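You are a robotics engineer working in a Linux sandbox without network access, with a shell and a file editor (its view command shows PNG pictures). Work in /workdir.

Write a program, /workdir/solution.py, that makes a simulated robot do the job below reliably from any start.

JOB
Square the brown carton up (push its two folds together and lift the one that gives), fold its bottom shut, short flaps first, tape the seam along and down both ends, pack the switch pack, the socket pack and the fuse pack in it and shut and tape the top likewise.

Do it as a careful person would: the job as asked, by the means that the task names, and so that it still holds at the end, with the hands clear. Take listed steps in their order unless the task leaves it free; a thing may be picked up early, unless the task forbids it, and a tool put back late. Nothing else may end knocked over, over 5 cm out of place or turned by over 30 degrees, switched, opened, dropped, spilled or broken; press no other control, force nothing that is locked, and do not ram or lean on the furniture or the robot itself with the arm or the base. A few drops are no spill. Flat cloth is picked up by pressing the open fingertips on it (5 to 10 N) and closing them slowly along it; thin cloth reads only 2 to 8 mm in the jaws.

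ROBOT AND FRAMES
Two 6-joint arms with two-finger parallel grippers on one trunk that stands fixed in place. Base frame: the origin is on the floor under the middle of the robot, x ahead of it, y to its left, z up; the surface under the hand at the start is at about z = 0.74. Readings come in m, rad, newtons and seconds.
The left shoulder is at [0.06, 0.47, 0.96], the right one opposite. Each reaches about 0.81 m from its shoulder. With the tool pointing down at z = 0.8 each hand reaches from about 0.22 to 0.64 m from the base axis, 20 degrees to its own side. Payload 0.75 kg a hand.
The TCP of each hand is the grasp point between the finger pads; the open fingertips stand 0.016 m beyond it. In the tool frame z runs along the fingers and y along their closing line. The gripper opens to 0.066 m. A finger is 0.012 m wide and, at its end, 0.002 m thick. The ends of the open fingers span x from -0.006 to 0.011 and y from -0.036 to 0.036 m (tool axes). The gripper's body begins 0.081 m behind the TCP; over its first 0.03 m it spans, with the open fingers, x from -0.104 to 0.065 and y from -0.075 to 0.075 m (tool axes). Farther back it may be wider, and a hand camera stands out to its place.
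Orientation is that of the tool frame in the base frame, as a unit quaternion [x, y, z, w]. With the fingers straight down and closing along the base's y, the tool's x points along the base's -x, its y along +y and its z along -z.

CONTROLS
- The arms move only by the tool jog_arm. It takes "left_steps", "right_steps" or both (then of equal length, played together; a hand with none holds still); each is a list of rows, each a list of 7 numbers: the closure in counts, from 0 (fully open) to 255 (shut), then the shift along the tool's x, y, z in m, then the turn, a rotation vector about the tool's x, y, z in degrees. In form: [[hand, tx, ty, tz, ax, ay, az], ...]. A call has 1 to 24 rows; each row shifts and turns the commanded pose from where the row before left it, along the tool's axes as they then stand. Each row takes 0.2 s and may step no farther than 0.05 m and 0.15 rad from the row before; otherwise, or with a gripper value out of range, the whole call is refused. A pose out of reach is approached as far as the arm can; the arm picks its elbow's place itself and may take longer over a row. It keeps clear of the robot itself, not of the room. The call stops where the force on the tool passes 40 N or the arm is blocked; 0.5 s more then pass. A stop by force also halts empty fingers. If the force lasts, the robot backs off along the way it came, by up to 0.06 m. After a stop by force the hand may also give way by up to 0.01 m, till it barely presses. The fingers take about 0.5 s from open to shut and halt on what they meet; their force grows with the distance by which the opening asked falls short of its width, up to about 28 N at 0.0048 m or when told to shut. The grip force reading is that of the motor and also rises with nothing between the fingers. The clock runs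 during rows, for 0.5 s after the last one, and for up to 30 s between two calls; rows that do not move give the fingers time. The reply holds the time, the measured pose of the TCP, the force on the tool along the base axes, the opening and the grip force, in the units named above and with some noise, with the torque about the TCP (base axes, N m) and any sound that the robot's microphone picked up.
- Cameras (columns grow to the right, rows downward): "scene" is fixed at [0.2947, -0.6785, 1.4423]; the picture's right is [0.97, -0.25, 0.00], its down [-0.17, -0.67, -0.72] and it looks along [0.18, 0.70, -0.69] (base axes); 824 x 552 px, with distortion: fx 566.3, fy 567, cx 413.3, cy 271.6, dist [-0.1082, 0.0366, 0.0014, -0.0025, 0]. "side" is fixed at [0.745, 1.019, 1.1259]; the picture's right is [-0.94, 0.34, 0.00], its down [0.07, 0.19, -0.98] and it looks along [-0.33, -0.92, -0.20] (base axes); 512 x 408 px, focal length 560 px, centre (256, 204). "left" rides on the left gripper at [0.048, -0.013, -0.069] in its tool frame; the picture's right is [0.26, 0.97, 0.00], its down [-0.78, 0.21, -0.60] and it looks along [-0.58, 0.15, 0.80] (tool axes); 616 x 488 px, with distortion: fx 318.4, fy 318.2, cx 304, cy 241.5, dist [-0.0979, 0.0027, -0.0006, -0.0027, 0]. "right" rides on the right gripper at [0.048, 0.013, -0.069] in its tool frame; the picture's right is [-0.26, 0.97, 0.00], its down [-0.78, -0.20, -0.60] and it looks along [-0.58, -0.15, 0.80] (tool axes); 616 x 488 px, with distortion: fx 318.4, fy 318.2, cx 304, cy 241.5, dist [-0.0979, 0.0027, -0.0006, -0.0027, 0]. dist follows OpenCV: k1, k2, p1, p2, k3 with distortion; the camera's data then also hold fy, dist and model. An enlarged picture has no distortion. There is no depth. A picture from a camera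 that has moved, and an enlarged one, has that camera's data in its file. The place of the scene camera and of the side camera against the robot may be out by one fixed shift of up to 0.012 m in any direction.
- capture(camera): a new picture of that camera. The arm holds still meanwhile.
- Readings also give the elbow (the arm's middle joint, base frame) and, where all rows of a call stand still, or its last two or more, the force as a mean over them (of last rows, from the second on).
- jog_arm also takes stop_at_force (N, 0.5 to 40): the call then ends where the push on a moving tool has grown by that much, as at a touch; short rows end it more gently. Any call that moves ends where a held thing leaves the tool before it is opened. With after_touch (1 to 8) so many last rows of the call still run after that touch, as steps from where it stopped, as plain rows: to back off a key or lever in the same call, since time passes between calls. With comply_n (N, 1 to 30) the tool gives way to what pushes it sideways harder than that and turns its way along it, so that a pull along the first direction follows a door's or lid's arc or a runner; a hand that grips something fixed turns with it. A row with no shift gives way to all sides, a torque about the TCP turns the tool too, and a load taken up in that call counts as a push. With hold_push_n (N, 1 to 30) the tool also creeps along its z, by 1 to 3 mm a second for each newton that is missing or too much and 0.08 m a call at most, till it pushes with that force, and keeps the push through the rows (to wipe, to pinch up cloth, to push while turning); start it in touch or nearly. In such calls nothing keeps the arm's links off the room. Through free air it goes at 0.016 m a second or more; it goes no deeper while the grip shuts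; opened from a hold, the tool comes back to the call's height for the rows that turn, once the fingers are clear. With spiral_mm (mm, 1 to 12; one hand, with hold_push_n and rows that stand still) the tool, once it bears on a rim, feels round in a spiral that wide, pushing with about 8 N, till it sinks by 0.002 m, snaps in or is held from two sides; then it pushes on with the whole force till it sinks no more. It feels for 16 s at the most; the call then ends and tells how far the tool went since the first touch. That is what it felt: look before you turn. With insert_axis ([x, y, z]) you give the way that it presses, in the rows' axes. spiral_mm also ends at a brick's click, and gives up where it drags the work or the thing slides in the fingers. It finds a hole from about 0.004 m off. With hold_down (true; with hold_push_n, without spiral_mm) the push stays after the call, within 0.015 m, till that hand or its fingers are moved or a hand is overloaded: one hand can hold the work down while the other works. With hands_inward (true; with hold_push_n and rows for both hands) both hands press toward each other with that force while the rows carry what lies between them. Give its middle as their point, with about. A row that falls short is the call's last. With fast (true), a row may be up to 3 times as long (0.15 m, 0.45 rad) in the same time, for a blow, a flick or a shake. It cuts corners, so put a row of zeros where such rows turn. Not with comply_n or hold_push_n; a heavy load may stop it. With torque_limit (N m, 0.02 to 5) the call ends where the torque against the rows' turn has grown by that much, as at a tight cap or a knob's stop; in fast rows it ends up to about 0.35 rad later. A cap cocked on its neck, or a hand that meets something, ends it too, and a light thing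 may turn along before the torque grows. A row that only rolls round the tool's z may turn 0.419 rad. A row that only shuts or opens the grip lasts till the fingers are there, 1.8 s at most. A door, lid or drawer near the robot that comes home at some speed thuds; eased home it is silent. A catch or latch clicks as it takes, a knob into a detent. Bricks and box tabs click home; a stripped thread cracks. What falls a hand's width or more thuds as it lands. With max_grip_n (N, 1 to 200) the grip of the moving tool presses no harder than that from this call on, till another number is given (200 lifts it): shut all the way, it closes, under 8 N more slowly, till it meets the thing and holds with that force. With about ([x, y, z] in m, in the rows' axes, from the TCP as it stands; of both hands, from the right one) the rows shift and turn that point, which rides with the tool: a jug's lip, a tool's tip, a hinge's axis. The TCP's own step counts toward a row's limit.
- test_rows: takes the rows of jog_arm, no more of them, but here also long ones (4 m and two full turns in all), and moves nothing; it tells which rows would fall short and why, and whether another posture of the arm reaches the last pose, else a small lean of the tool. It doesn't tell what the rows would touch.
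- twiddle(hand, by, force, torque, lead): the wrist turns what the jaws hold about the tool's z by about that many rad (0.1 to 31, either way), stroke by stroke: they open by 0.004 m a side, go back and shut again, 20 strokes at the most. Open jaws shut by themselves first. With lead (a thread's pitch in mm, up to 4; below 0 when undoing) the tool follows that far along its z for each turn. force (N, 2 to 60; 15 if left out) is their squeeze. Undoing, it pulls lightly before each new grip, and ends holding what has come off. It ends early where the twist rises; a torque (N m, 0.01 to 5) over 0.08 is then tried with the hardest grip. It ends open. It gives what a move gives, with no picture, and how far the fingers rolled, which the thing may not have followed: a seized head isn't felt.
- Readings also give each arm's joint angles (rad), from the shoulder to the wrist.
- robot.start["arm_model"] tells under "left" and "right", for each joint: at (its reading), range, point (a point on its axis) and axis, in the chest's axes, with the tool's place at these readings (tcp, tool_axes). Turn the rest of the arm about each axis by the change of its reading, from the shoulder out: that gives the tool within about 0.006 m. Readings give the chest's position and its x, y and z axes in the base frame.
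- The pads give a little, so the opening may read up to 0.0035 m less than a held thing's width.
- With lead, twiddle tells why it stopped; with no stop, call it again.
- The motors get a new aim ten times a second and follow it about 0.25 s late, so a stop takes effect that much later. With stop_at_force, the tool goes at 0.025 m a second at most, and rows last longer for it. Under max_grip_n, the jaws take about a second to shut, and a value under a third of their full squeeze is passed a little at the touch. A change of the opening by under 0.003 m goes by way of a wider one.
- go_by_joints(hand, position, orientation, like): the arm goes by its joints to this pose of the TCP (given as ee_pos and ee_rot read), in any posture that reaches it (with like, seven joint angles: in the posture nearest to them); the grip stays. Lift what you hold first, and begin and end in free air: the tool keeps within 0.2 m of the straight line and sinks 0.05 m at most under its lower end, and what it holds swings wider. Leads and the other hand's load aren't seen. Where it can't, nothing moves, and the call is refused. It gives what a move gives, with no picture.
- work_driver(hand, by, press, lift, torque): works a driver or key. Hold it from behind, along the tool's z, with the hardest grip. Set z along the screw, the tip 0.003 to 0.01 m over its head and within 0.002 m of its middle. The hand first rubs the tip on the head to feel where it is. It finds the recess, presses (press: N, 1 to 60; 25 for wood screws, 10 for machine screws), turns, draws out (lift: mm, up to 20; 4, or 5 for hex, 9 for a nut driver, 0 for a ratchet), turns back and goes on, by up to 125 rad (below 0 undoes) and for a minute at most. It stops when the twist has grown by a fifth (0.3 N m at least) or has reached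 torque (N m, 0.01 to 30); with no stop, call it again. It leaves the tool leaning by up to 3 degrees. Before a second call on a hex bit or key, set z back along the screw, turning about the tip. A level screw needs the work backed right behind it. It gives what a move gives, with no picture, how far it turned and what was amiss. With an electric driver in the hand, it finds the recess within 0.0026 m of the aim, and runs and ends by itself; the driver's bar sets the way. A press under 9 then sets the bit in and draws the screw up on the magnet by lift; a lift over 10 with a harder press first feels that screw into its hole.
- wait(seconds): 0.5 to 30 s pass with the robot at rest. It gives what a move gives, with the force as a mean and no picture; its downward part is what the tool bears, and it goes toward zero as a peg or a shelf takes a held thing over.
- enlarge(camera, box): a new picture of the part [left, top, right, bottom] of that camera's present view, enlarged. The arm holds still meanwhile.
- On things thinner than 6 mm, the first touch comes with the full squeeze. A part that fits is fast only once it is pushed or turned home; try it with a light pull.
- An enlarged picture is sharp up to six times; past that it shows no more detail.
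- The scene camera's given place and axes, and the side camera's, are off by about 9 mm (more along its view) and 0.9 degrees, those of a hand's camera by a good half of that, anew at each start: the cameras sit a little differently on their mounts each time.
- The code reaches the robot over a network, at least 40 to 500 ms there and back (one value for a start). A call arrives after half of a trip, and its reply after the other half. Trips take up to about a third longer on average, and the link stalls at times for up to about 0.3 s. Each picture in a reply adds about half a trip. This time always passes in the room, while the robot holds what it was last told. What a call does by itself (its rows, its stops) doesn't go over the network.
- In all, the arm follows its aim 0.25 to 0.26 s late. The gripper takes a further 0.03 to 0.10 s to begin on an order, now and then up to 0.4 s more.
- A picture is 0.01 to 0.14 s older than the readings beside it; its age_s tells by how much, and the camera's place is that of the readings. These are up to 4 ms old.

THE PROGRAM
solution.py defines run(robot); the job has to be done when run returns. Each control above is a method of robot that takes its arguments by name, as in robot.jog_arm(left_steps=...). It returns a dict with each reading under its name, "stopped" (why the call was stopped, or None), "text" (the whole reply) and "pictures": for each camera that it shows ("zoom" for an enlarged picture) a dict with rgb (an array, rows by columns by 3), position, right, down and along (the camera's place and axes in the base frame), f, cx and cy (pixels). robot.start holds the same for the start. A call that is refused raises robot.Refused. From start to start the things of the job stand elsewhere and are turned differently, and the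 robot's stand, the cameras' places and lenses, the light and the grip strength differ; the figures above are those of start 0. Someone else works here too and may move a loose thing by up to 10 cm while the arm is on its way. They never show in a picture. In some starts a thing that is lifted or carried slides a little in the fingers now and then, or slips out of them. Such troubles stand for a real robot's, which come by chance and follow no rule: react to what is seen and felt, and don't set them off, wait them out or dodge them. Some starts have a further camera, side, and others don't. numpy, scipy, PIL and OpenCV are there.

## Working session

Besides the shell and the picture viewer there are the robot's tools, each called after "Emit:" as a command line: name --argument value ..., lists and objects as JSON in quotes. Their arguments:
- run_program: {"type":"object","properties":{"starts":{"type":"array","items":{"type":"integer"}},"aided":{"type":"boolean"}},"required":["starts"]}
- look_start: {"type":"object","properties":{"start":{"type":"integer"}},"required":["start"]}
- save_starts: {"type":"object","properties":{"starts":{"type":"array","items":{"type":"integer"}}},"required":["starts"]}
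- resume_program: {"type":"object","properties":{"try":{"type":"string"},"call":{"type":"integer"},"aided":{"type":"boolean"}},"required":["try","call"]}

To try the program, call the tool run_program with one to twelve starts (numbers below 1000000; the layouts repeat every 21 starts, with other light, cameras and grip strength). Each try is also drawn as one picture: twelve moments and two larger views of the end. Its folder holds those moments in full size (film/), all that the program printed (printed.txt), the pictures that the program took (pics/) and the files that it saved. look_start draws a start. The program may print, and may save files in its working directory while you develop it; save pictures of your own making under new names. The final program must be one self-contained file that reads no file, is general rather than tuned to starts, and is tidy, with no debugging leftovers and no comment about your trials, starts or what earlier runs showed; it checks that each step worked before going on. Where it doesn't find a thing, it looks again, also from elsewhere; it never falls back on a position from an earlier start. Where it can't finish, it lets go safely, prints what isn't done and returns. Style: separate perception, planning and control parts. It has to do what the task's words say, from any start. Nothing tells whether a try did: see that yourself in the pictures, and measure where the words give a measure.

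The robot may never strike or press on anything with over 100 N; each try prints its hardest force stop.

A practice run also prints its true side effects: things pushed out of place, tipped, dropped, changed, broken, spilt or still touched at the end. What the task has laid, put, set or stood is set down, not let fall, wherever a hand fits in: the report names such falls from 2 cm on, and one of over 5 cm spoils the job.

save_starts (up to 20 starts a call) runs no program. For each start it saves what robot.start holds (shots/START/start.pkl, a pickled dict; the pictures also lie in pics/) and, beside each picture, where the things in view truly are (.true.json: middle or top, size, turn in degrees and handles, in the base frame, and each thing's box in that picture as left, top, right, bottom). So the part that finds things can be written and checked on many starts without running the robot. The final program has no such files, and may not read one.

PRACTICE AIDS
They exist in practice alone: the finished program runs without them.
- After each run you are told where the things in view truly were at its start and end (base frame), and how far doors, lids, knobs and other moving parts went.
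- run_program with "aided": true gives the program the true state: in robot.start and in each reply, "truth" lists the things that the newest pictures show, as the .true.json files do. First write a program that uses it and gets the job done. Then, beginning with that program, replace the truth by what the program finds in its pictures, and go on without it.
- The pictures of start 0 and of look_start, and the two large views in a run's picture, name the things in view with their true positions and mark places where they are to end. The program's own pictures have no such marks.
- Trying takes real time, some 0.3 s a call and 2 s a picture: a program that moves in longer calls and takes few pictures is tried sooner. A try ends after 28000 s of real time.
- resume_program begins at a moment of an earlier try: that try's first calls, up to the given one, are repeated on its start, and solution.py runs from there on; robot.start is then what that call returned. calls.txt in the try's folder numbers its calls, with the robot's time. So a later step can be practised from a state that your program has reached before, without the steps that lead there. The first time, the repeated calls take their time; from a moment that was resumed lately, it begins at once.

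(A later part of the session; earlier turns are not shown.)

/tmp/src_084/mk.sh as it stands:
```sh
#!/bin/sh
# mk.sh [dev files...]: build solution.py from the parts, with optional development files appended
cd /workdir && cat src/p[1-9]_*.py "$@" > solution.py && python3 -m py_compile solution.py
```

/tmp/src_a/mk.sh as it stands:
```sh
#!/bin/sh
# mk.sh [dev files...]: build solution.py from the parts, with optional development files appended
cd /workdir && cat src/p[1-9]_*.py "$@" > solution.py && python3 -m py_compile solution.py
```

```bash
cd /workdir; sed -n 2340,2400p solution.py; echo ...; sed -n 2615,2748p solution.py; sed -n 1296,1480p solution.py
```

```text
                return replace(self.work, upper=carton.lower, lower=carton.upper), (180, -180)
            return replace(self.work, upper=carton.upper, lower=carton.lower, corner=carton.corner), (roll,)

        self.clear(work_zone(self.work))
        if roll == 180:
            self.work = packing_place(self.work)
            self.set_straight(lambda carton: self.carrying(carton, *turned(carton)))
        goal, rolls = turned(self.scene.carton)
        self.carry(goal, rolls)
        self.eyes.find_carton(goal)
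        self.set_straight(self.in_place)

    def in_place(self, carton):
        return is_near(carton, self.work, 0.025, 8) and abs(carton.corner - 90) < 10

    def set_straight(self, suits):
        """Bring the standing carton to the work place, unless it suits as it stands."""
        for _ in range(2):
            carton = self.scene.carton
            if suits(carton):
                return
            goal = replace(self.work, upper=carton.upper, lower=carton.lower)
            self.carry(goal, (0,))
            self.eyes.find_carton(goal, [carton])

    def carrying(self, carton, goal, rolls):
        """The best plans for taking the carton to the goal with one of the rolls, or None."""
        options = []
        for roll in rolls:
            try:
                options.append(self.both(lambda arm: turning_plans(arm, carton, goal, roll), ("carton",), (),
                                         (0, OPEN), -0.008))
            except Failure:
                continue
        return max(options, key=lambda plans: sum(plan.score for plan in plans.values()), default=None)

    def flank(self, goal, rolls):
        """Bring the hands down beside the carton's ends. Returns their plans for carrying it."""
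        for _ in range(3):
            plans = self.carrying(self.scene.carton, goal, rolls)
            if plans is None:
                break
            self.begin(plans)
            if not self.mover.follow(stage(plans, 1)):
                return plans
            self.mover.follow(stage(plans, 0))
            self.eyes.find_carton(self.scene.carton)
        raise Failure("the hands cannot carry the carton")

    def carry(self, goal, rolls):
        plans, follow = self.flank(goal, rolls), self.mover.follow
        follow(stage(plans, 2), 0.004)
        follow(stage(plans, 2), hold=4, squeeze=CLAMPING)
        follow(stage(plans, 3), 0.02, squeeze=CLAMPING)
        follow(stage(plans, 4), 0.006, squeeze=CLAMPING)
        self.scene.carton = goal
        follow(stage(plans, 5), 0.005)
        follow(stage(plans, 6))

    # ---------------------------------------------------------------- flaps

...
            raise Failure("the tape does not run over the whole seam")
        self.scene.carton = replace(carton, upper=SHUT_FLAPS)

    def taping(self, carton, grip=GUN_GRIP, stages=tuple(TAPING)):
        return self.best("right", [taping_plan(carton, grip, stages)], ("carton", "gun", *PACK_SIZES), ("table",),
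                         HANDLE_WIDTH, -0.02)

    def gun_level(self, path):
        """Whether the gun never hangs with its upper side down on the path, which it would slip from."""
        return (self.arms["right"].pose(path)[1] @ GUN_SLANT.T)[:, 2, 2].min() > -0.25

    def tip_gun(self):
        """Lay the gun, which has fallen on edge, on its side again."""
        goal = tipped(self.scene.gun)
        plan = self.best("right", tipping_plans(self.scene.gun), ("gun",), opening=0)
        if plan is None or self.scene.on_table(goal.centre + goal.axes @ ROLL) < 0.015:
            raise Failure("the fallen tape gun cannot be laid flat")
        self.control.opening["right"] = 0
        self.begin_alone("right", plan)
        self.mover.follow({"right": plan.stages[1]}, 0.012)
        self.mover.follow({"right": plan.stages[2]}, 0.003)
        self.mover.follow({"right": plan.stages[3]})
        self.scene.gun = goal
        self.eyes.find_gun()

    def grasp_gun(self):
        for _ in range(5):
            if self.scene.gun.on_edge:
                self.tip_gun()
                continue
            plan = self.best("right", gun_plans(self.scene.gun), ("gun handle",), ("table",), least=-0.012)
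            if plan is None:
                break
            self.control.opening["right"] = OPEN
            self.begin_alone("right", plan)
            self.mover.follow({"right": plan.stages[1]})
            self.mover.follow({"right": plan.stages[2]}, 0.008)
            if self.take_up("right", plan, HANDLE_WIDTH, 200):
                return plan
            self.eyes.find_gun()
        raise Failure("the tape gun cannot be picked up")

    def lift_gun(self, plan, home):
        def put_back():
            self.lay_back("right", back, 2, self.gun_level)
            self.scene.gun = home

        arm = self.arms["right"]
        back = self.best("right", gun_plans(home), ("gun",), ("table",), least=-0.012) or plan
        arm.held, arm.load = GUN_GRIP.spheres(GUN_SPHERES), (GUN_MASS, GUN_GRIP.in_tool(GUN_BALANCE))
        self.scene.gun, self.set_down = None, put_back
        self.mover.follow({"right": plan.stages[3]}, 0.012)
        self.control.check_hold("right", HANDLE_WIDTH)

    def hold_carton(self, astride, gun_plan):
        """The left hand presses on the shut flaps, clear of the gun's way."""
        self.control.opening["left"] = OPEN if astride else 0
        sweep = self.planner.along({"right": [pose for poses in gun_plan.stages for pose in poses]}, 0.02)["right"]
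        plan = self.beside("left", holding_plans(self.arms["left"], self.scene.carton, astride), sweep)
        push = HOLDING * (0.25 * astride * self.scene.carton.axes[:, 0] - Z)
        self.mover.reach("left", plan.path[0])
        self.mover.follow({"left": plan.stages[1]}, 0.012)
        self.mover.follow({"left": plan.stages[1]}, hold=3, push={"left": push})
        self.way_off = plan.stages[2]

    def let_go_of_carton(self):
        if self.way_off:
            self.mover.follow({"left": self.way_off}, 0.01)
            self.mover.park("left")
        self.way_off = None

    def lay_tape(self, track):
        """Bring the gun to the seam, see how it sits and run a strip. Returns what `run_strip` does."""
        scene, eyes, views = self.scene, self.eyes, []
        plan = self.taping(scene.carton)
        if plan is None:
            raise Failure("the gun cannot reach the seam")
        self.begin_alone("right", plan, self.gun_level)
        self.control.check_hold("right", HANDLE_WIDTH)
        for slope, bearing in ((25, 178), (45, 210)):
            views += eyes.look(["left"], scene.carton.at(0.12, 0, SHUT + 0.07), 0.36, slope,
                               side=heading(scene.carton.yaw + bearing))
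        grip = eyes.find_held("right", GUN_GRIP, GUN_PARTS, "gun", views) or GUN_GRIP
        roller = Roller(self.mover, eyes.find_carton(scene.carton, hands=["left"], views=views), grip, *track)
        self.hold_carton(True, taping_plan(scene.carton, grip, ("up", "held")))
        try:
            return self.run_strip(roller)
        except Snag:
            roller.lift_off()
            return 0
        finally:
            self.let_go_of_carton()

    def run_strip(self, roller):
        """Up one end, along the seam and down the other end. Returns how often the unbroken tape ripped on that one."""
        roller.roll(TAPING["beside"], step=0.015)
        roller.ascend(TAPING["up"])
        top = roller.climb(TAPING["over"]) + roller.roll(TAPING["on"] + TAPING["held"], Z)
        if top.count("rip") < 2:
            raise Snag("the tape does not take")
        self.scene.carton = replace(self.scene.carton, upper=SHUT_FLAPS)
        self.let_go_of_carton()
        top += roller.roll(TAPING["along"], Z) + roller.roll(TAPING["last"])
        self.hold_carton(False, taping_plan(roller.carton, roller.grip, ("round", "down", "cut")))
        top += roller.roll(TAPING["round"])
        last = roller.descend(TAPING["down"])
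        roller.roll(TAPING["cut"], step=0.006)
        return 0 if "snap" in top else unbroken(last)

    # ---------------------------------------------------------------- ending

    def withdraw(self):
        """Lay down what is held and take both hands clear."""
        try:
            if self.set_down is not None:
                self.set_down()
        finally:
            for hand in HANDS:
                self.mover.park(hand)


def run(robot):
    job = Job(robot)
    steps = job.steps()
    try:
        while steps:
            steps[0][1]()
            steps.pop(0)
    except (Failure, robot.Refused) as trouble:
        print(f"Stopped: {trouble}. Not done: {'; '.join(name for name, _ in steps)}.")
    try:
        job.withdraw()
    except (Failure, robot.Refused) as trouble:
        print(f"The hands could not be cleared: {trouble}.")
def gun_plans(gun):
    """The hand may come a little askew; the jaws then draw the gun into line."""
    plans = []
    for askew in (0, -2, 2, -4, 4, -7, 7):
        point, tool = GUN_GRIP.on(gun.centre, gun.axes)
        plans.append(Plan([[(point + height * Z, turn(Z, askew) @ tool)] for height in (0.1, 0.03, 0, 0.055)],
                          abs(askew) / 10))
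    return plans


def tipped(gun):
    """Where the gun that stands on edge comes to lie when it is pushed over."""
    x, y, _ = gun.centre - 0.09 * gun.axes[:, 2]
    return Gun(x, y, gun.yaw - 18)


def tipping_plans(gun):
    """The shut fingers push the top of the roll. Stages: above, beside, pushing, away."""
    top, side = gun.centre + gun.axes @ ROLL + 0.042 * Z, gun.axes[:, 2]
    places = (top + 0.055 * side + 0.07 * Z, top + 0.045 * side, top - 0.03 * side, top + 0.08 * Z)
    return [Plan([[(place, frame(pointing((-side, lean)), gun.axes[:, 0]) @ turn(Z, roll))] for place in places],
                 abs(lean - 20) / 50) for lean in (0, 10, 20, 30) for roll in range(0, 360, 45)]


END_RIPS = 3                                     # tape that covers an end is heard to rip off its roll this often

# Try by try: how far beside the seam the roller is aimed, and how much lower it begins.
TRACKS = ((-0.004, 0), (-0.004, 0.008), (-0.009, 0.002), (0.001, 0.004))

# The roller's way: along the seam, over the shut flaps, and the gun's pitch. It is told into the
# card by as much as makes the soft arm press.
TAPING = {"ready": [(0.16, 0.03, 85)],
          "beside": [(0.147, -0.046, 87)] * 2,
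          "up": [(0.106, -0.046, 88), (0.096, -0.046, 90), (0.097, -0.042, 89), (0.098, -0.035, 88),
                 (0.098, -0.022, 87), (0.098, -0.011, 86)],
          "over": [(0.094, 0.002, 85), (0.096, 0.011, 85), (0.098, 0.018, 85)],
          "on": [(0.097, 0.005, 83), (0.082, 0.003, 77)],
          "held": [(0.068, 0.003, 72), (0.05, 0.002, 70), (0.028, 0.002, 70)],
          "along": [(0, 0.001, 65), (-0.03, 0, 60), (-0.06, -0.001, 52), (-0.09, -0.002, 45)],
          "last": [(-0.107, -0.002, 42)],
          "round": [(-0.121, 0, 40), (-0.14, -0.007, 37)],
          "down": [(-0.112, -0.007, 36), *[(-0.105, height / 1000, 35) for height in range(-7, -48, -5)]],
          "cut": [(-0.126, -0.042, 60), (-0.16, -0.038, 62), (-0.165, 0.07, 66)]}


def taping_pose(carton, grip, along, height, pitch):
    axes = carton.axes @ turn(Y, pitch) @ turn(X, 90)
    return grip.on(carton.at(along, 0, SHUT + height) - axes @ ROLLER, axes)


def taping_plan(carton, grip, stages=tuple(TAPING)):
    return Plan([[taping_pose(carton, grip, *step) for step in TAPING[name]] for name in stages])


def holding_plans(arm, carton, astride):
    """The left hand holds the carton down: astride the seam at its end, or beside the tape in its middle.

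    Stages: above, pressing, away.
    """
    u, w, _ = carton.axes.T
    if astride:
        options = [(carton.at(-0.075, 0, SHUT), frame(pointing((u, 48)), w) @ turn(Z, roll)) for roll in (0, 180)]
    else:
        options = [(carton.at(along, 0.055, SHUT), frame(pointing((u, lean), (-w, 60 - lean)), u) @ turn(Z, roll))
                   for along in (0.02, 0.04) for lean in (35, 22) for roll in range(0, 360, 45)]
    plans = []
    for point, tool in options:
        tool = arm.within_reach(point - 0.02 * Z, tool)
        plans.append(Plan([[(point + 0.075 * Z, tool)], [(point - 0.003 * Z, tool)],
                           [(point + 0.02 * Z, tool), (point + 0.06 * Z - 0.07 * tool[:, 2], tool)]]))
    return plans


# ======================================================================================
# Control: the tape gun's roller
# ======================================================================================

SPRING_BACK = 0.01                               # so much of the gun's giving is undone when it stops pressing
END_TAPED = 0.031                                # tape that takes this far down an end covers it


def unbroken(sounds):
    """How often the tape rips off its roll before it snaps."""
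    return list(itertools.takewhile(lambda sound: sound != "snap", sounds)).count("rip")


class Roller:
    """Guides the held gun's roller over a carton. Places count along the seam, across it and over it.

    The gun gives way in the fingers when it presses, which the arm's readings do not show. Toward
    the card this is felt by touch; sideways it is allowed for by aiming at `track` off the seam.
    """

    def __init__(self, mover, carton, grip, track, lower):
        self.mover, self.control, self.carton, self.grip = mover, mover.control, carton, grip
        self.track = self.aside = track
        self.give = lower * Z

    def place(self):
        centre, axes = self.grip.carried(*self.control.pose("right"))
        return (centre + axes @ ROLLER - self.carton.at(0, 0, SHUT)) @ self.carton.axes + self.give

    def roll(self, way, face=None, step=0.004):
        """Roll along the way, pressing on the face with that normal if there is one. Returns the sounds heard."""
        heard = len(self.control.sounds)
        for goal in way:
            for _ in range(5):
                place = self.go(*goal, step)
                if face is None or self.feel(place, face) < 0.0035:
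                    break
        return self.control.sounds[heard:]

    def go(self, along, height, pitch, step):
        """Tell the roller to a place. Returns where it has got to."""
        point, tool = taping_pose(self.carton, self.grip, along, height, pitch)
        stopped = self.mover.follow({"right": [(point + self.carton.axes @ (self.aside * Y - self.give), tool)]}, step)
        self.control.check_hold("right", HANDLE_WIDTH)
        place = self.place()
        if stopped or abs(place[0] - along) > 0.042:
            raise Snag("the gun is held up")
        self.aside = np.clip(self.aside + 0.7 * (self.track - place[1]), -0.025, 0.015)
        return place

    def feel(self, place, face):
        """Note that the roller, which seems to be at the place, lies on the face. Returns how far the gun gave.

        On the last end the gun swings down as it gives.
        """
        gave = abs(face[0]) * (HALF_LENGTH + BOARD / 2) + ROLLER_RADIUS - place @ face
        self.give += gave * (face - 0.5 * Z * (face[0] < 0))
        if np.abs(self.give).max() > 0.042:
            raise Snag("the carton is not felt where it was seen")
        return gave

    def ascend(self, way):
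        """Roll up the first end till the tape covers it."""
        sounds = self.roll(way, X)
        while unbroken(sounds[::-1]) < END_RIPS:
            self.give[2] -= 0.004
            if self.give[2] < -0.017:
                raise Snag("the tape does not take")
            sounds += self.roll(way[-1:], X)

    def climb(self, way):
        """Raise the roller till it gets over the first corner. Returns the sounds heard."""
        self.give[0] = max(self.give[0] - SPRING_BACK, 0)
        sounds = self.roll(way)
        while self.place()[0] > HALF_LENGTH and self.give[2] > -0.025:
            self.give[2] -= 0.003
            sounds += self.roll(way[-1:])
        return sounds

    def descend(self, way):
        """Roll down the last end till the tape covers it. Returns the sounds heard."""
        if self.place()[2] > 0.001:
            raise Snag("the roller does not get round the corner")
        sounds = []
        for goal in way:
            heard = self.roll([goal], -X, 0.003)
            sounds += heard
            if sounds.count("rip") >= END_RIPS or "rip" in heard and self.place()[2] < -END_TAPED:
                break
        return sounds

    def lift_off(self):
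        along, _, height = self.place()
        self.control.aim["right"] = self.control.measured("right")
        self.mover.shift("right", 0.12 * along * self.carton.axes[:, 0] + 0.01 * Z, 0.004)
        self.mover.shift("right", (0.1 - height) * Z, 0.01)


# ======================================================================================
# Perception: pictures and calibration
# ======================================================================================

# Postures from which the hands' cameras see the whole table, with every joint at varied angles.
SURVEY = {"left": [[0.98, 0.21, 1.71, 0.06, 0.7, 0.44], [1.07, 0.31, 1.73, -0.96, 1.09, -0.72],
                   [0.69, 0.6, 0.96, 0.1, 1.83, 0.34], [0.73, 0.56, 0.76, 0.4, 1.69, 0.68],
                   [0.18, 0.27, 1.29, 0.52, 1.68, -0.55], [-0.28, 0.15, 1.93, 1.02, 1.55, 0.06],
                   [-0.01, 0.01, 2.05, -2.33, -1.43, 2.46], [0.91, 0.62, 0.8, 2.78, -1.47, 1.74]],
          "right": [[0.78, 0.22, 1.46, 0.11, 1.36, 0.47], [1.09, 0.4, 1.48, -0.61, 1.69, 0.55],
                    [1.11, 0.19, 1.92, -0.84, 1.3, -0.51], [1.2, 0.31, 1.11, -0.61, 1.77, -2.16],
                    [1.05, 0.76, 0.88, -0.85, 1.96, -1.43], [0.41, 0.41, 0.94, -0.43, 1.99, -1.66],
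                    [-0.04, 0.1, 1.55, 0.58, 1.58, -0.42], [-0.24, 0.05, 1.86, -2.14, -1.45, -2.33]]}
FINGER_OUTLINE = np.array([[x, y, z] for xs, ys, z in (((-0.003, 0.008), (0, 0.003), 0.016),
```

```bash
cd /workdir; sed -n 135,223p runs/087_start98/calls.txt | tr '\n' ';'; ls runs/087_start98 runs/087_start98/film; ls runs/087_start98/pics | grep png | tr '\n' ' '; echo; tail -30 runs/087_start137/calls.txt | tr '\n' ';'; sed -n 968,1000p solution.py; sed -n 1127,1168p solution.py
```

```text
135 313.5 s jog_arm;136 314.5 s jog_arm;137 315.5 s jog_arm;138 316.6 s jog_arm;139 317.6 s jog_arm;140 318.7 s jog_arm;141 324.3 s wait;142 327.1 s jog_arm;143 329.1 s jog_arm;144 331.3 s jog_arm;145 331.4 s capture;146 331.6 s capture;147 335.6 s jog_arm;148 335.7 s capture;149 339.7 s jog_arm;150 340.5 s go_by_joints;151 342.0 s jog_arm;152 343.4 s jog_arm;153 344.4 s jog_arm;154 346.0 s jog_arm;155 348.6 s jog_arm;156 354.1 s jog_arm;157 357.7 s jog_arm;158 358.5 s go_by_joints;159 362.0 s jog_arm;160 362.1 s capture;161 365.0 s jog_arm;162 365.1 s capture;163 371.7 s jog_arm;164 374.7 s jog_arm;165 376.8 s jog_arm;166 378.2 s jog_arm;167 380.1 s jog_arm;168 380.9 s jog_arm;169 383.5 s jog_arm;170 384.5 s jog_arm;171 385.5 s jog_arm;172 386.5 s jog_arm;173 387.7 s jog_arm;174 389.1 s jog_arm;175 390.6 s jog_arm;176 391.6 s jog_arm;177 393.0 s jog_arm;178 394.2 s jog_arm;179 395.2 s jog_arm;180 396.7 s jog_arm;181 397.7 s jog_arm;182 400.2 s jog_arm;183 402.5 s jog_arm;184 404.5 s jog_arm;185 406.3 s jog_arm;186 409.8 s jog_arm;187 413.6 s jog_arm;188 416.4 s jog_arm;189 419.4 s jog_arm;190 422.9 s jog_arm;191 426.1 s jog_arm;192 428.1 s jog_arm;193 432.9 s jog_arm;194 433.8 s go_by_joints;195 435.9 s jog_arm;196 437.3 s jog_arm;197 438.9 s jog_arm;198 441.2 s jog_arm;199 443.6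 s jog_arm;200 444.9 s jog_arm;201 445.9 s jog_arm;202 447.0 s jog_arm;203 448.0 s jog_arm;204 449.0 s jog_arm;205 450.0 s jog_arm;206 451.1 s jog_arm;207 453.7 s jog_arm;208 455.4 s jog_arm;209 460.0 s jog_arm;210 463.4 s jog_arm;211 466.5 s jog_arm;212 471.9 s jog_arm;213 477.6 s jog_arm;214 479.0 s jog_arm;215 481.1 s jog_arm;216 482.2 s jog_arm;217 485.8 s jog_arm;218 485.9 s capture;219 489.4 s jog_arm;220 489.5 s capture;221 491.4 s jog_arm;222 495.5 s jog_arm;runs/087_start98:
calls.txt
film
film.png
pics
printed.txt
solution.py

runs/087_start98/film:
00_0s.png
01_29s.png
02_50s.png
03_75s.png
04_119s.png
05_144s.png
06_182s.png
07_218s.png
08_272s.png
09_342s.png
10_405s.png
11_496s.png
000_left.png 000_right.png 000_scene.png 000_side.png 003_left.png 006_left.png 009_left.png 011_left.png 014_left.png 016_left.png 024_left.png 029_left.png 034_right.png 037_right.png 039_right.png 042_right.png 044_right.png 047_right.png 049_right.png 055_right.png 067_left.png 077_left.png 087_left.png 115_left.png 116_right.png 136_left.png 137_right.png 157_left.png 158_right.png 177_left.png 178_right.png 180_right.png 194_left.png 196_left.png 257_right.png 259_right.png 
426 1021.9 s jog_arm;427 1022.9 s jog_arm;428 1024.0 s jog_arm;429 1025.2 s jog_arm;430 1026.4 s jog_arm;431 1027.5 s jog_arm;432 1028.7 s jog_arm;433 1029.6 s jog_arm;434 1030.8 s jog_arm;435 1034.1 s jog_arm;436 1035.7 s jog_arm;437 1038.0 s jog_arm;438 1040.0 s jog_arm;439 1041.1 s jog_arm;440 1042.3 s jog_arm;441 1043.4 s jog_arm;442 1044.6 s jog_arm;443 1045.8 s jog_arm;444 1047.0 s jog_arm;445 1048.2 s jog_arm;446 1049.3 s jog_arm;447 1050.5 s jog_arm;448 1056.2 s wait;449 1059.4 s jog_arm;450 1061.6 s jog_arm;451 1064.1 s jog_arm;452 1064.3 s capture;453 1064.7 s capture;454 1070.6 s jog_arm;455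 1073.0 s jog_arm;def with_corner(carton, corner, slid=0.0):
    """The lying carton opened to another angle, its left fold having slid by so much."""
    x, y, _ = carton.centre + (0.075 * (cos(corner) - cos(carton.corner)) + slid) * carton.axes[:, 0]
    return replace(carton, x=x, y=y, corner=corner)


def work_place(scene):
    """Where the carton is to stand bottom up: as near to the best place as the table's edge and the gun allow."""
    def room(carton):
        ground = carton.ground()
        return min(gap(laid(outline(ground.half), vec(carton.x, carton.y, carton.yaw)), scene.gun.boxes()), 0.07)

    x = max(WORK.x, scene.table.corners()[:, 0].min() + 0.095)
    return max((replace(WORK, x=x, y=WORK.y + 0.01 * k, yaw=WORK.yaw + 1.5 * k) for k in range(5)), key=room)


def packing_place(work):
    """Where the carton is to stand on its bottom, which suits the left hand better."""
    ahead = max(0.004, work.x - WORK.x - 0.02)
    return replace(work, x=WORK.x + ahead, y=max(work.y, WORK.y + 0.02 + ahead / 2), yaw=WORK.yaw - 3)


def work_zone(work):
    """The ground that the standing carton and the hands at its ends take."""
    return [carton.ground().grown(by) for carton in (work, packing_place(work)) for by in (0.025, vec(0.07, -0.025, 0))]


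def squaring_zone(flat):
    """The ground that the flat carton and the hands at its folds take."""
    ground = flat.ground()
    lane = block("lane", (-LANE, -0.022, -1), (LANE, 0.022, 1))
    return [ground.grown(0.012), lane.placed(ground.centre, ground.axes)]

def turning_plans(arm, carton, goal, roll):
    """Three fingertips clamp the end walls, lift the carton, roll it and set it down.

    The right hand is open and rolls; the left one is shut and serves as a pivot.
    Stages: above, beside, touching, carrying, setting down, letting go, away.
    """
    spot = 0.01 * (Y if carton.lying else -Z if roll else 0 * Z)
    level, sheared = turn(Z, -carton.yaw) @ carton.axes, 0 if carton.lying or roll else carton.corner - 90
    high, bearing = vec(goal.x - 0.005, goal.y + 0.005, 0.95), -70
    lift = 0.035 if roll or min(carton.lower) < 70 else 0.01
    if arm.hand == "left":
        inward, twists, tilts = X, (0, 180, 25, 155, 205, 335), itertools.product((30, 42), (22, 30, 42))
    else:
        inward, twists = -X, [k + twist for k in (0, 180) for twist in (0, -25, 25, -50, 50)]
        tilts = itertools.product((-42, -28, 28, 42), (-45, -37, -30, 30, 37, 45))
    plans = []
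    for (first, last), twist in itertools.product(tilts, twists):
        def pose(centre, yaw, rolled, skew, tilt, apart=HALF_LENGTH + BOARD / 2):
            axes = turn(Z, yaw) @ turn(X, rolled) @ level
            tool = (turn(Z, yaw) if arm.hand == "left" else axes) @ turn(X, twist) @ frame(inward, Y)
            normal, way = tool[:, 2], -np.sign(np.cross(tool[:, 1], tool[:, 2])[2]) if arm.hand == "left" else 1
            tool = tool @ turn(Y, way * tilt)
            point = centre + axes @ spot - apart * normal
            point = point - TIP_WIDTH / 2 * np.clip(3 * tool[:, 0] @ normal, -1, 1) * tool[:, 0]
            tool = turn(Z, skew) @ tool
            return point, arm.within_reach(point, tool) if apart > 0.12 or arm.hand == "left" else tool

        start, end = (carton.centre, carton.yaw, 0, sheared), (goal.centre, goal.yaw, roll, 0)
        carry = [pose(carton.centre + lift * Z, *start[1:], first)]
        for share in np.linspace(0, 1, abs(roll) // 30 + 1) if roll else ():
            tilt = 30 if arm.hand == "left" else (first + share * (last - first)) / 2
            carry.append(pose(high, bearing, roll * share, 0, tilt))
        plans.append(Plan([[pose(carton.centre + 0.12 * Z, *start[1:], first, 0.145)], [pose(*start, first, 0.131)],
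                           [pose(*start, first)], carry + [pose(goal.centre + (lift + 0.005) * Z, *end[1:], last)],
                           [pose(goal.centre - 0.002 * Z, *end[1:], last)], [pose(*end, last, 0.128)],
                           [pose(goal.centre + 0.03 * Z, *end[1:], last, 0.129),
                            pose(goal.centre + 0.13 * Z, *end[1:], last, 0.148)]],
                          (abs(wrap(twist, 180)) + abs(first) + abs(last)) / 200 + 0.5 * (abs(last) in (22, 45))))
    return plans


def flap_plans(arm, carton, long, goal):
```

View /workdir/runs/087_start137/film.png

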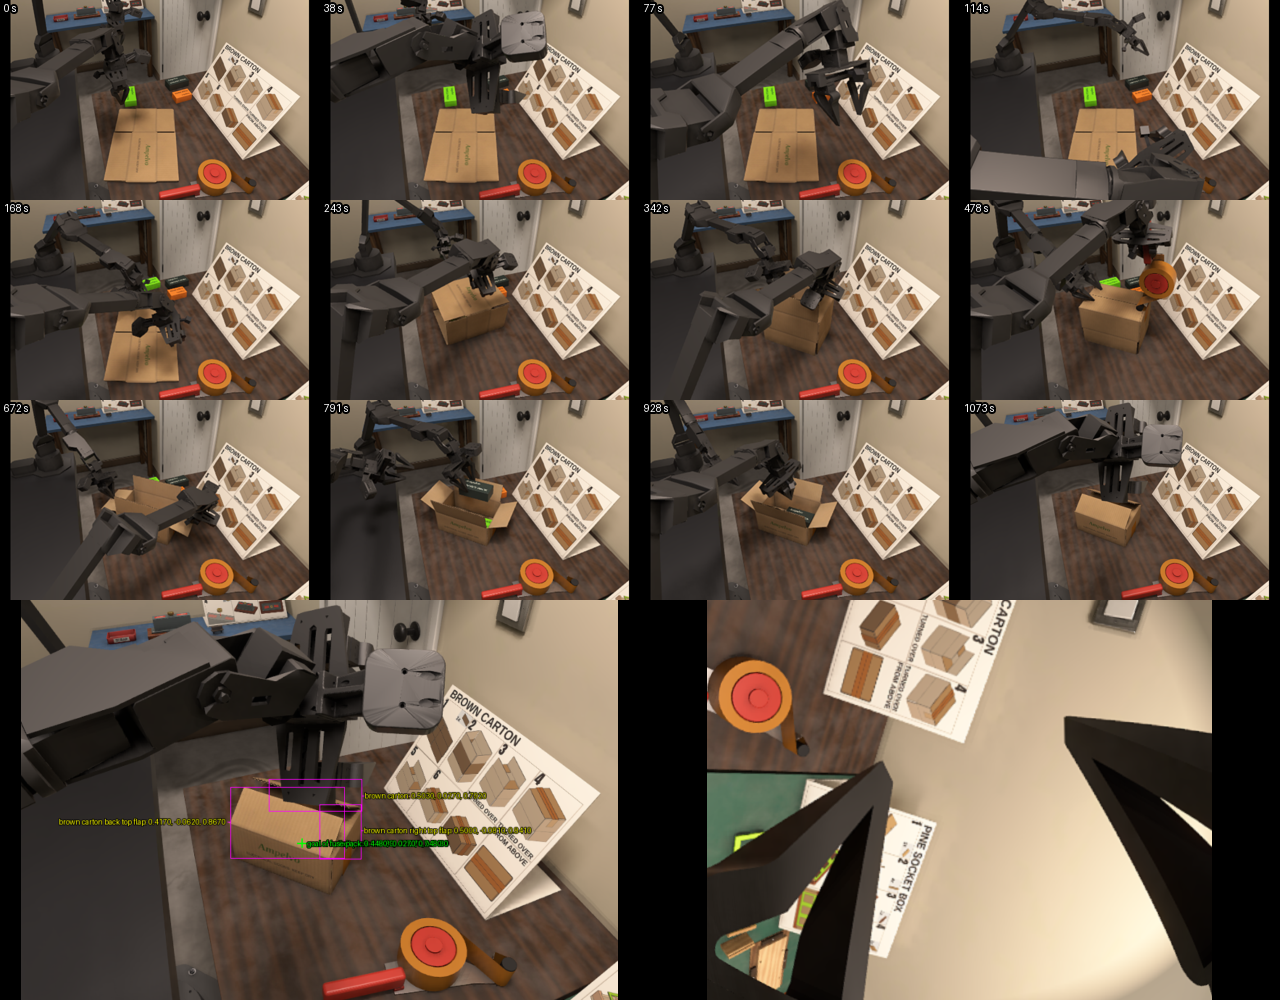

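```bash
cd /workdir; sed -n 2580,2616p solution.py; grep -n "def find_gun" -A42 solution.py; grep -n "def lay_back" -A32 solution.py; grep -n "def best" -A22 solution.py; grep -n "def both" -A25 solution.py; python3 -c "
from PIL import Image
a=[Image.open('runs/087_start98/pics/%s.png'%n) for n in ('180_right','257_right','259_right')]
im=Image.new('RGB',(616*3,488))
for i,x in enumerate(a): im.paste(x,(616*i,0))
im.save('/tmp/s98.png')"; cat dev/go.sh; cat dev/dbg.py
```

```text
            mover.follow({"left": place.stages[2]}, 0.004)
        finally:
            scene.packs[pack.name] = pack
        self.release("left", pack.size[1] + 0.007)
        mover.follow({"left": place.stages[3]}, 0.012)

    # ---------------------------------------------------------------- taping

    def tape(self):
        """Run strips till one is whole, and leave the gun where it was taken from."""
        def suits(carton):
            askew = replace(carton, yaw=carton.yaw - 2)
            return self.in_place(carton) and self.taping(askew) and self.taping(carton, SAGGED_GRIP, ("round",))

        if not suits(self.scene.carton):
            self.work = work_place(self.scene)
            self.set_straight(suits)
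        home, rips, taped, tracks = None, 0, False, list(TRACKS)
        for _ in range(10):
            gun = self.eyes.find_gun()
            if (taped or not tracks) and is_near(gun, home, 0.03, 18) and not gun.on_edge:
                break
            plan = self.grasp_gun()
            home = home or self.scene.gun
            try:
                self.lift_gun(plan, home)
                if tracks and not taped:
                    rips += self.lay_tape(tracks[0])
                    taped, tracks = rips >= END_RIPS - 1, tracks[1:]
                self.set_down()
            except Slip:
                self.release("right")
                self.scene.gun = home
        carton = self.eyes.find_carton(self.scene.carton, [replace(self.scene.carton, upper=(87, 87, 52, 52))])
        if not taped or min(carton.upper[2:]) < 70:
            raise Failure("the tape does not run over the whole seam")
        self.scene.carton = replace(carton, upper=SHUT_FLAPS)
2105:    def find_gun(self):
2106-        self.scene.gun = self.find_lying(replace(self.scene.gun, on_edge=False), "gun", "right")
2107-        return self.scene.gun
2108-
2109-    def find_held(self, hand, grip, boxes, name, views):
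2110-        """Measure how a thing sits in a hand: it may have turned and slid between the pads. None if it is not seen."""
2111-        point, tool = self.control.pose(hand)
2112-
2113-        def seated(values):
2114-            return Grip(grip.point + values[:3], from_rotvec(np.radians(values[3:])) @ grip.axes)
2115-
2116-        def make(values):
2117-            pose = seated(values).carried(point, tool)
2118-            return [box.placed(*pose) for box in boxes]
2119-
2120-        spread, others = GUN_PLAY if name == "gun" else PACK_PLAY, self.obstacles(hand)
2121-        values, quality = fit_edges(make, np.zeros(6), spread, views, others, WIDE_REACHES)
2122-        if quality < 0.85:
2123-            shifted = [fit_edges(make, sign * start, spread, views, others, WIDE_REACHES)
2124-                       for start in np.diag(2.5 * spread)[::2] for sign in (1, -1)]
2125-            if name != "gun":
2126-                shifted.append(self.fit(make, [np.zeros(6)], spread / 3, spread, views, name, hand))
2127-            values, quality = max([(values, quality + 0.05), *shifted], key=lambda result: result[1])
2128-        return seated(values) if quality > 0.45 else None
2129-
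2130-
2131-# ======================================================================================
2132-# The job
2133-# ======================================================================================
2134-
2135-CLAMPING, PRESSING, DRAGGING, HOLDING = 6, 6, 9, 12    # newtons
2136-BRUSHING = 0.02                                  # a hand may push an open flap aside by this much at the most
2137-CREASING = 8                                     # seconds that a crease is held for it to set
2138-
2139-# Try by try: how hard the flat carton's folds are pushed together, and how much wider the right hand is opened for it.
2140-SQUEEZES = ((24, 0.001), (26, 0.003), (28, 0.005), (28, -0.001), (30, 0.002), (30, 0.007), (30, -0.003))
2141-
2142-
2143-def stage(plans, index, shift=0):
2144-    """The poses of one stage for each hand."""
2145-    return {hand: [(point + shift, tool) for point, tool in plan.stages[index]] for hand, plan in plans.items()}
2146-
2147-
2547:    def lay_back(self, hand, plan, index, allowed=None):
2548-        """Put what the hand holds back where the plan's stage of that index took it."""
2549-        if not self.mover.try_reach(hand, plan.path[-1], allowed):
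2550-            self.begin_alone(hand, plan, allowed)
2551-        self.control.settle(hand)
2552-        (point, tool), = plan.stages[index]
2553-        self.mover.follow({hand: [(point + 0.025 * Z, tool)]}, 0.015)
2554-        self.mover.follow({hand: [(point, tool)]}, 0.005)
2555-        self.release(hand)
2556-        self.mover.follow({hand: plan.stages[0]}, 0.015)
2557-
2558-    def put_in(self, pack, grip, pick):
2559-        control, mover, scene, eyes = self.control, self.mover, self.scene, self.eyes
2560-        control.opening["left"] = OPEN
2561-        self.begin_alone("left", pick)
2562-        mover.follow({"left": pick.stages[1]}, 0.008)
2563-        if not self.take_up("left", pick, pack.size[1], 200):
2564-            return
2565-        self.arms["left"].held, self.set_down = grip.spheres(pack.spheres()), lambda: self.lay_back("left", pick, 1)
2566-        del scene.packs[pack.name]
2567-        try:
2568-            mover.follow({"left": pick.stages[2]}, 0.01)
2569-            control.check_hold("left", pack.size[1])
2570-            place = self.placing(pack, pack_slots(scene, pack), grip)
2571-            self.begin_alone("left", place)
2572-            control.check_hold("left", pack.size[1])
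2573-            views = eyes.look(["right"], scene.carton.at(0, 0, 0.1), 0.33, 35)
2574-            body = [Box(pack.name, np.zeros(3), np.eye(3), np.array(pack.size) / 2)]
2575-            grip = eyes.find_held("left", grip, body, pack.name, [*views, eyes.take("left")]) or grip
2576-            eyes.find_carton(scene.carton, hands=["right"], views=views)
2577-            slot = min(pack_slots(scene, pack), key=lambda own: abs(wrap(own.yaw - place.label.yaw)))
2578-            place, pack = placing_plan(scene.carton, slot, grip), slot
2579-            mover.follow({"left": place.stages[0] + place.stages[1]}, 0.008)
1716:    def best_match(self, values, boxes, yaws, rim=0.012):
1717-        """Where the boxes' footprint has high values inside and low ones round it: score, x, y, yaw."""
1718-        size = math.ceil((max(np.linalg.norm(box.corners()[:, :2], axis=1).max() for box in boxes) + rim) / self.step)
1719-        patch = np.dstack([*np.meshgrid(*[np.arange(-size, size + 1) * self.step] * 2), np.zeros((2 * size + 1,) * 2)])
1720-        best = (-1.0, 0, 0, 0)
1721-        for yaw in yaws:
1722-            gap = np.min([box.distance(patch @ turn(Z, yaw) + box.centre[2] * Z) for box in boxes], axis=0)
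1723-            inside, around = gap < 0, (gap > 0) & (gap < rim)
1724-            score = cv2.filter2D(values, -1, inside / inside.sum() - 0.8 * around / around.sum(),
1725-                                 borderType=cv2.BORDER_CONSTANT)
1726-            at = np.unravel_index(score.argmax(), score.shape)
1727-            best = max(best, (float(score[at]), *self.points[at][:2], yaw))
1728-        return best
1729-
1730-
1731-class Outline:
1732-    """Compares the outline of the solids `make(values)` with a colour's maps of the views."""
1733-    SCALE, EVEN = 0.3, 0.45                      # a pixel with so much of the colour speaks neither for nor against
1734-
1735-    def __init__(self, make, values, views, maps, others):
1736-        def shrunk(image):
1737-            return cv2.resize(image, None, fx=self.SCALE, fy=self.SCALE, interpolation=cv2.INTER_AREA)
1738-
--
1776:    def best(self, starts, steps):
1777-        """The values under which the outline best covers the colour."""
1778-        values = max((self.climb(np.array(start), 4 * steps) for start in starts), key=lambda result: result[0])[1]
1779-        for factor in (2, 1, 0.5):
1780-            values = self.climb(values, factor * steps)[1]
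1781-        return values
1782-
1783-
1784-def match_edges(view, solids, others, points, directions, reach):
1785-    """For edge points that the view shows: their index, normal, found place along it, and weight."""
1786-    index = np.flatnonzero(~np.any([box.hides(points, view.position) for box in solids + others], axis=0))
1787-    pixels = view.project(points[index])
1788-    tangent = view.project(points[index] + 0.001 * directions[index]) - pixels
1789-    length = np.linalg.norm(tangent, axis=1)
1790-    tangent = tangent / np.maximum(length, 1e-6)[:, None]
1791-    normal = tangent[:, ::-1] * vec(-1, 1)
1792-    offsets = np.arange(-reach - 1, reach + 1.1, 0.5)
1793-    lines = pixels[:, None] + offsets[:, None] * normal[:, None]
1794-    if not len(index):
1795-        return index, normal, np.zeros(0), np.zeros(0), np.zeros(0, bool)
1796-    body = np.zeros((2 * view.free.shape[0], 2 * view.free.shape[1]), np.uint8)
1797-    for box in solids:
1798-        view.paint(body, box.corners(), 2.0)
--
2174:    def best(self, hand, plans, without=(), touch=(), opening=OPEN, least=-0.004):
2175-        """The best of the plans that leave room, or None."""
2176-        ranked = self.planner.rank(hand, plans, self.scene.boxes(without), opening, touch)
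2177-        return next((plan for plan in ranked if plan.room > least), None)
2178-
2179-    def both(self, make, without, touch, openings, least=-0.004):
2180-        """The best plans for the two hands together."""
2181-        self.control.opening.update(zip(HANDS, openings))
2182-        boxes = self.scene.boxes(without)
2183-        return self.planner.pair({hand: self.planner.rank(hand, make(self.arms[hand]), boxes, touch=touch)
2184-                                  for hand in HANDS}, least)
2185-
2186-    def beside(self, hand, plans, sweep):
2187-        """The plan for holding the carton that best keeps clear of the other arm's postures."""
2188-        def merit(plan):
2189-            apart = min(self.planner.clearance(hand, plan.path, [], touch=("table",), partner=q).min() for q in sweep)
2190-            return plan.score + 3 * min(apart / 0.03, 1)
2191-
2192-        plans = self.planner.rank(hand, plans, self.scene.boxes(("carton upper",)), touch=("carton", *PACK_SIZES))
2193-        if not plans:
2194-            raise Failure(f"the {hand} hand cannot hold the carton")
2195-        return max(plans, key=merit)
2196-
2179:    def both(self, make, without, touch, openings, least=-0.004):
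2180-        """The best plans for the two hands together."""
2181-        self.control.opening.update(zip(HANDS, openings))
2182-        boxes = self.scene.boxes(without)
2183-        return self.planner.pair({hand: self.planner.rank(hand, make(self.arms[hand]), boxes, touch=touch)
2184-                                  for hand in HANDS}, least)
2185-
2186-    def beside(self, hand, plans, sweep):
2187-        """The plan for holding the carton that best keeps clear of the other arm's postures."""
2188-        def merit(plan):
2189-            apart = min(self.planner.clearance(hand, plan.path, [], touch=("table",), partner=q).min() for q in sweep)
2190-            return plan.score + 3 * min(apart / 0.03, 1)
2191-
2192-        plans = self.planner.rank(hand, plans, self.scene.boxes(("carton upper",)), touch=("carton", *PACK_SIZES))
2193-        if not plans:
2194-            raise Failure(f"the {hand} hand cannot hold the carton")
2195-        return max(plans, key=merit)
2196-
2197-    def begin(self, plans):
2198-        self.mover.reach_both({hand: plan.path[0] for hand, plan in plans.items()})
2199-
2200-    def begin_alone(self, hand, plan, allowed=None):
2201-        """Bring a hand to the start of its plan, with the other one out of the plan's way."""
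2202-        partner = self.control.aim[other(hand)]
2203-        if self.planner.clearance(hand, plan.path, [], touch=("table",), partner=partner).min() < 0.02:
2204-            self.mover.park(other(hand))
#!/bin/sh
# go.sh [run K] [NAME=value ...]: build with the shim, optionally resuming at step K of a run
cd /workdir; python3 - "$@" <<'P'
import sys,base64,zlib,pickle,glob
a=[x for x in sys.argv[1:] if '=' not in x]; o=''
if a:
    d=glob.glob(f'runs/{a[0]}*')[0]; b=open(f'{d}/state{a[1]}.pkl','rb').read(); o+='RESUME=%r\n'%base64.b64encode(zlib.compress(b)); print('resume',d,'call',pickle.loads(b)['n'])
o+=''.join(x+'\n' for x in sys.argv[1:] if '=' in x)
open('/tmp/opts.py','w').write(o)
P
src/mk.sh dev/aid.py $X /tmp/opts.py
__name__='x'
exec(open('/workdir/dev/mock.py').read())
Control,Eyes=MControl,MEyes
def upto(n,k):
    global N; N=n; job=Job(FakeRobot)
    for name,f in job.steps()[:k]: f()
    return job
def why(job,h,plans,without=(),touch=(),opening=OPEN,n=6):
    arm=job.arms[h]; out=[]; boxes=job.scene.boxes(without)
    for i,p in enumerate(plans):
        P,T=interpolate([x for s in p.stages for x in s])
        for fl in (False,True):
            q=arm.joints(P,T,fl); m=joint_margin(q); k=m.argmin(); jump=np.nanmax(np.abs(np.diff(q,axis=0)),initial=0)
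            g=[(job.planner.clearance(h,q,[b] if b else [],opening,touch).min(),b.name if b else 'table') for b in [None]+boxes]; g=min(g,key=lambda x:x[0])
            kk=job.planner.clearance(h,q,boxes,opening,touch).argmin()
            out.append((min(m.min(),.6-jump),i,fl,k,len(q),q[k],g,kk))
    out.sort(key=lambda o:-o[0])
    for o in out[:n]: print(h,'m %.2f'%o[0],o[1:5],o[5],'gap %.3f'%o[6][0],o[6][1],o[7])
def real(path):
    """a mock job in the state of a recorded perception call or step"""
    d=pickle.load(open(glob.glob('/workdir/runs/'+path)[-1] if '*' in path else '/workdir/runs/'+path,'rb')); job=Job(FakeRobot); job.scene.__dict__.update(unplain(d['scene']).__dict__)
    for h in HANDS: a=job.arms[h]; a.offsets,a.seat,a.camera,_=d['arms'][h]
    got=unplain(d.get('got'))
    if isinstance(got,Carton): job.scene.carton=got
    if 'work' in d: job.work=unplain(d['work'])
    return job
def plot(scenes,name='a',extra=None):
    ims=[]
    for i,S in enumerate(scenes):
        im=np.full((300,400,3),255,np.uint8); px=lambda p:np.int32(np.c_[(.42-p[:,1]),(.87-p[:,0])]/.0025)
        cv2.fillConvexPoly(im,cv2.convexHull(px(S.table.corners())),(220,220,220))
        for b in S.boxes(('leaflet','beyond')):
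            col={'sw':(0,200,0),'so':(0,0,0),'fu':(255,140,0),'gu':(255,0,0),'ca':(150,100,50)}.get(b.name[:2],(100,100,100)); cv2.polylines(im,[cv2.convexHull(px(b.corners()))],True,col)
        if extra: cv2.putText(im,str(extra[i]),(5,20),0,.6,(0,0,255),1)
        ims.append(im)
    sheet(ims,min(4,len(ims)),400,name)
```

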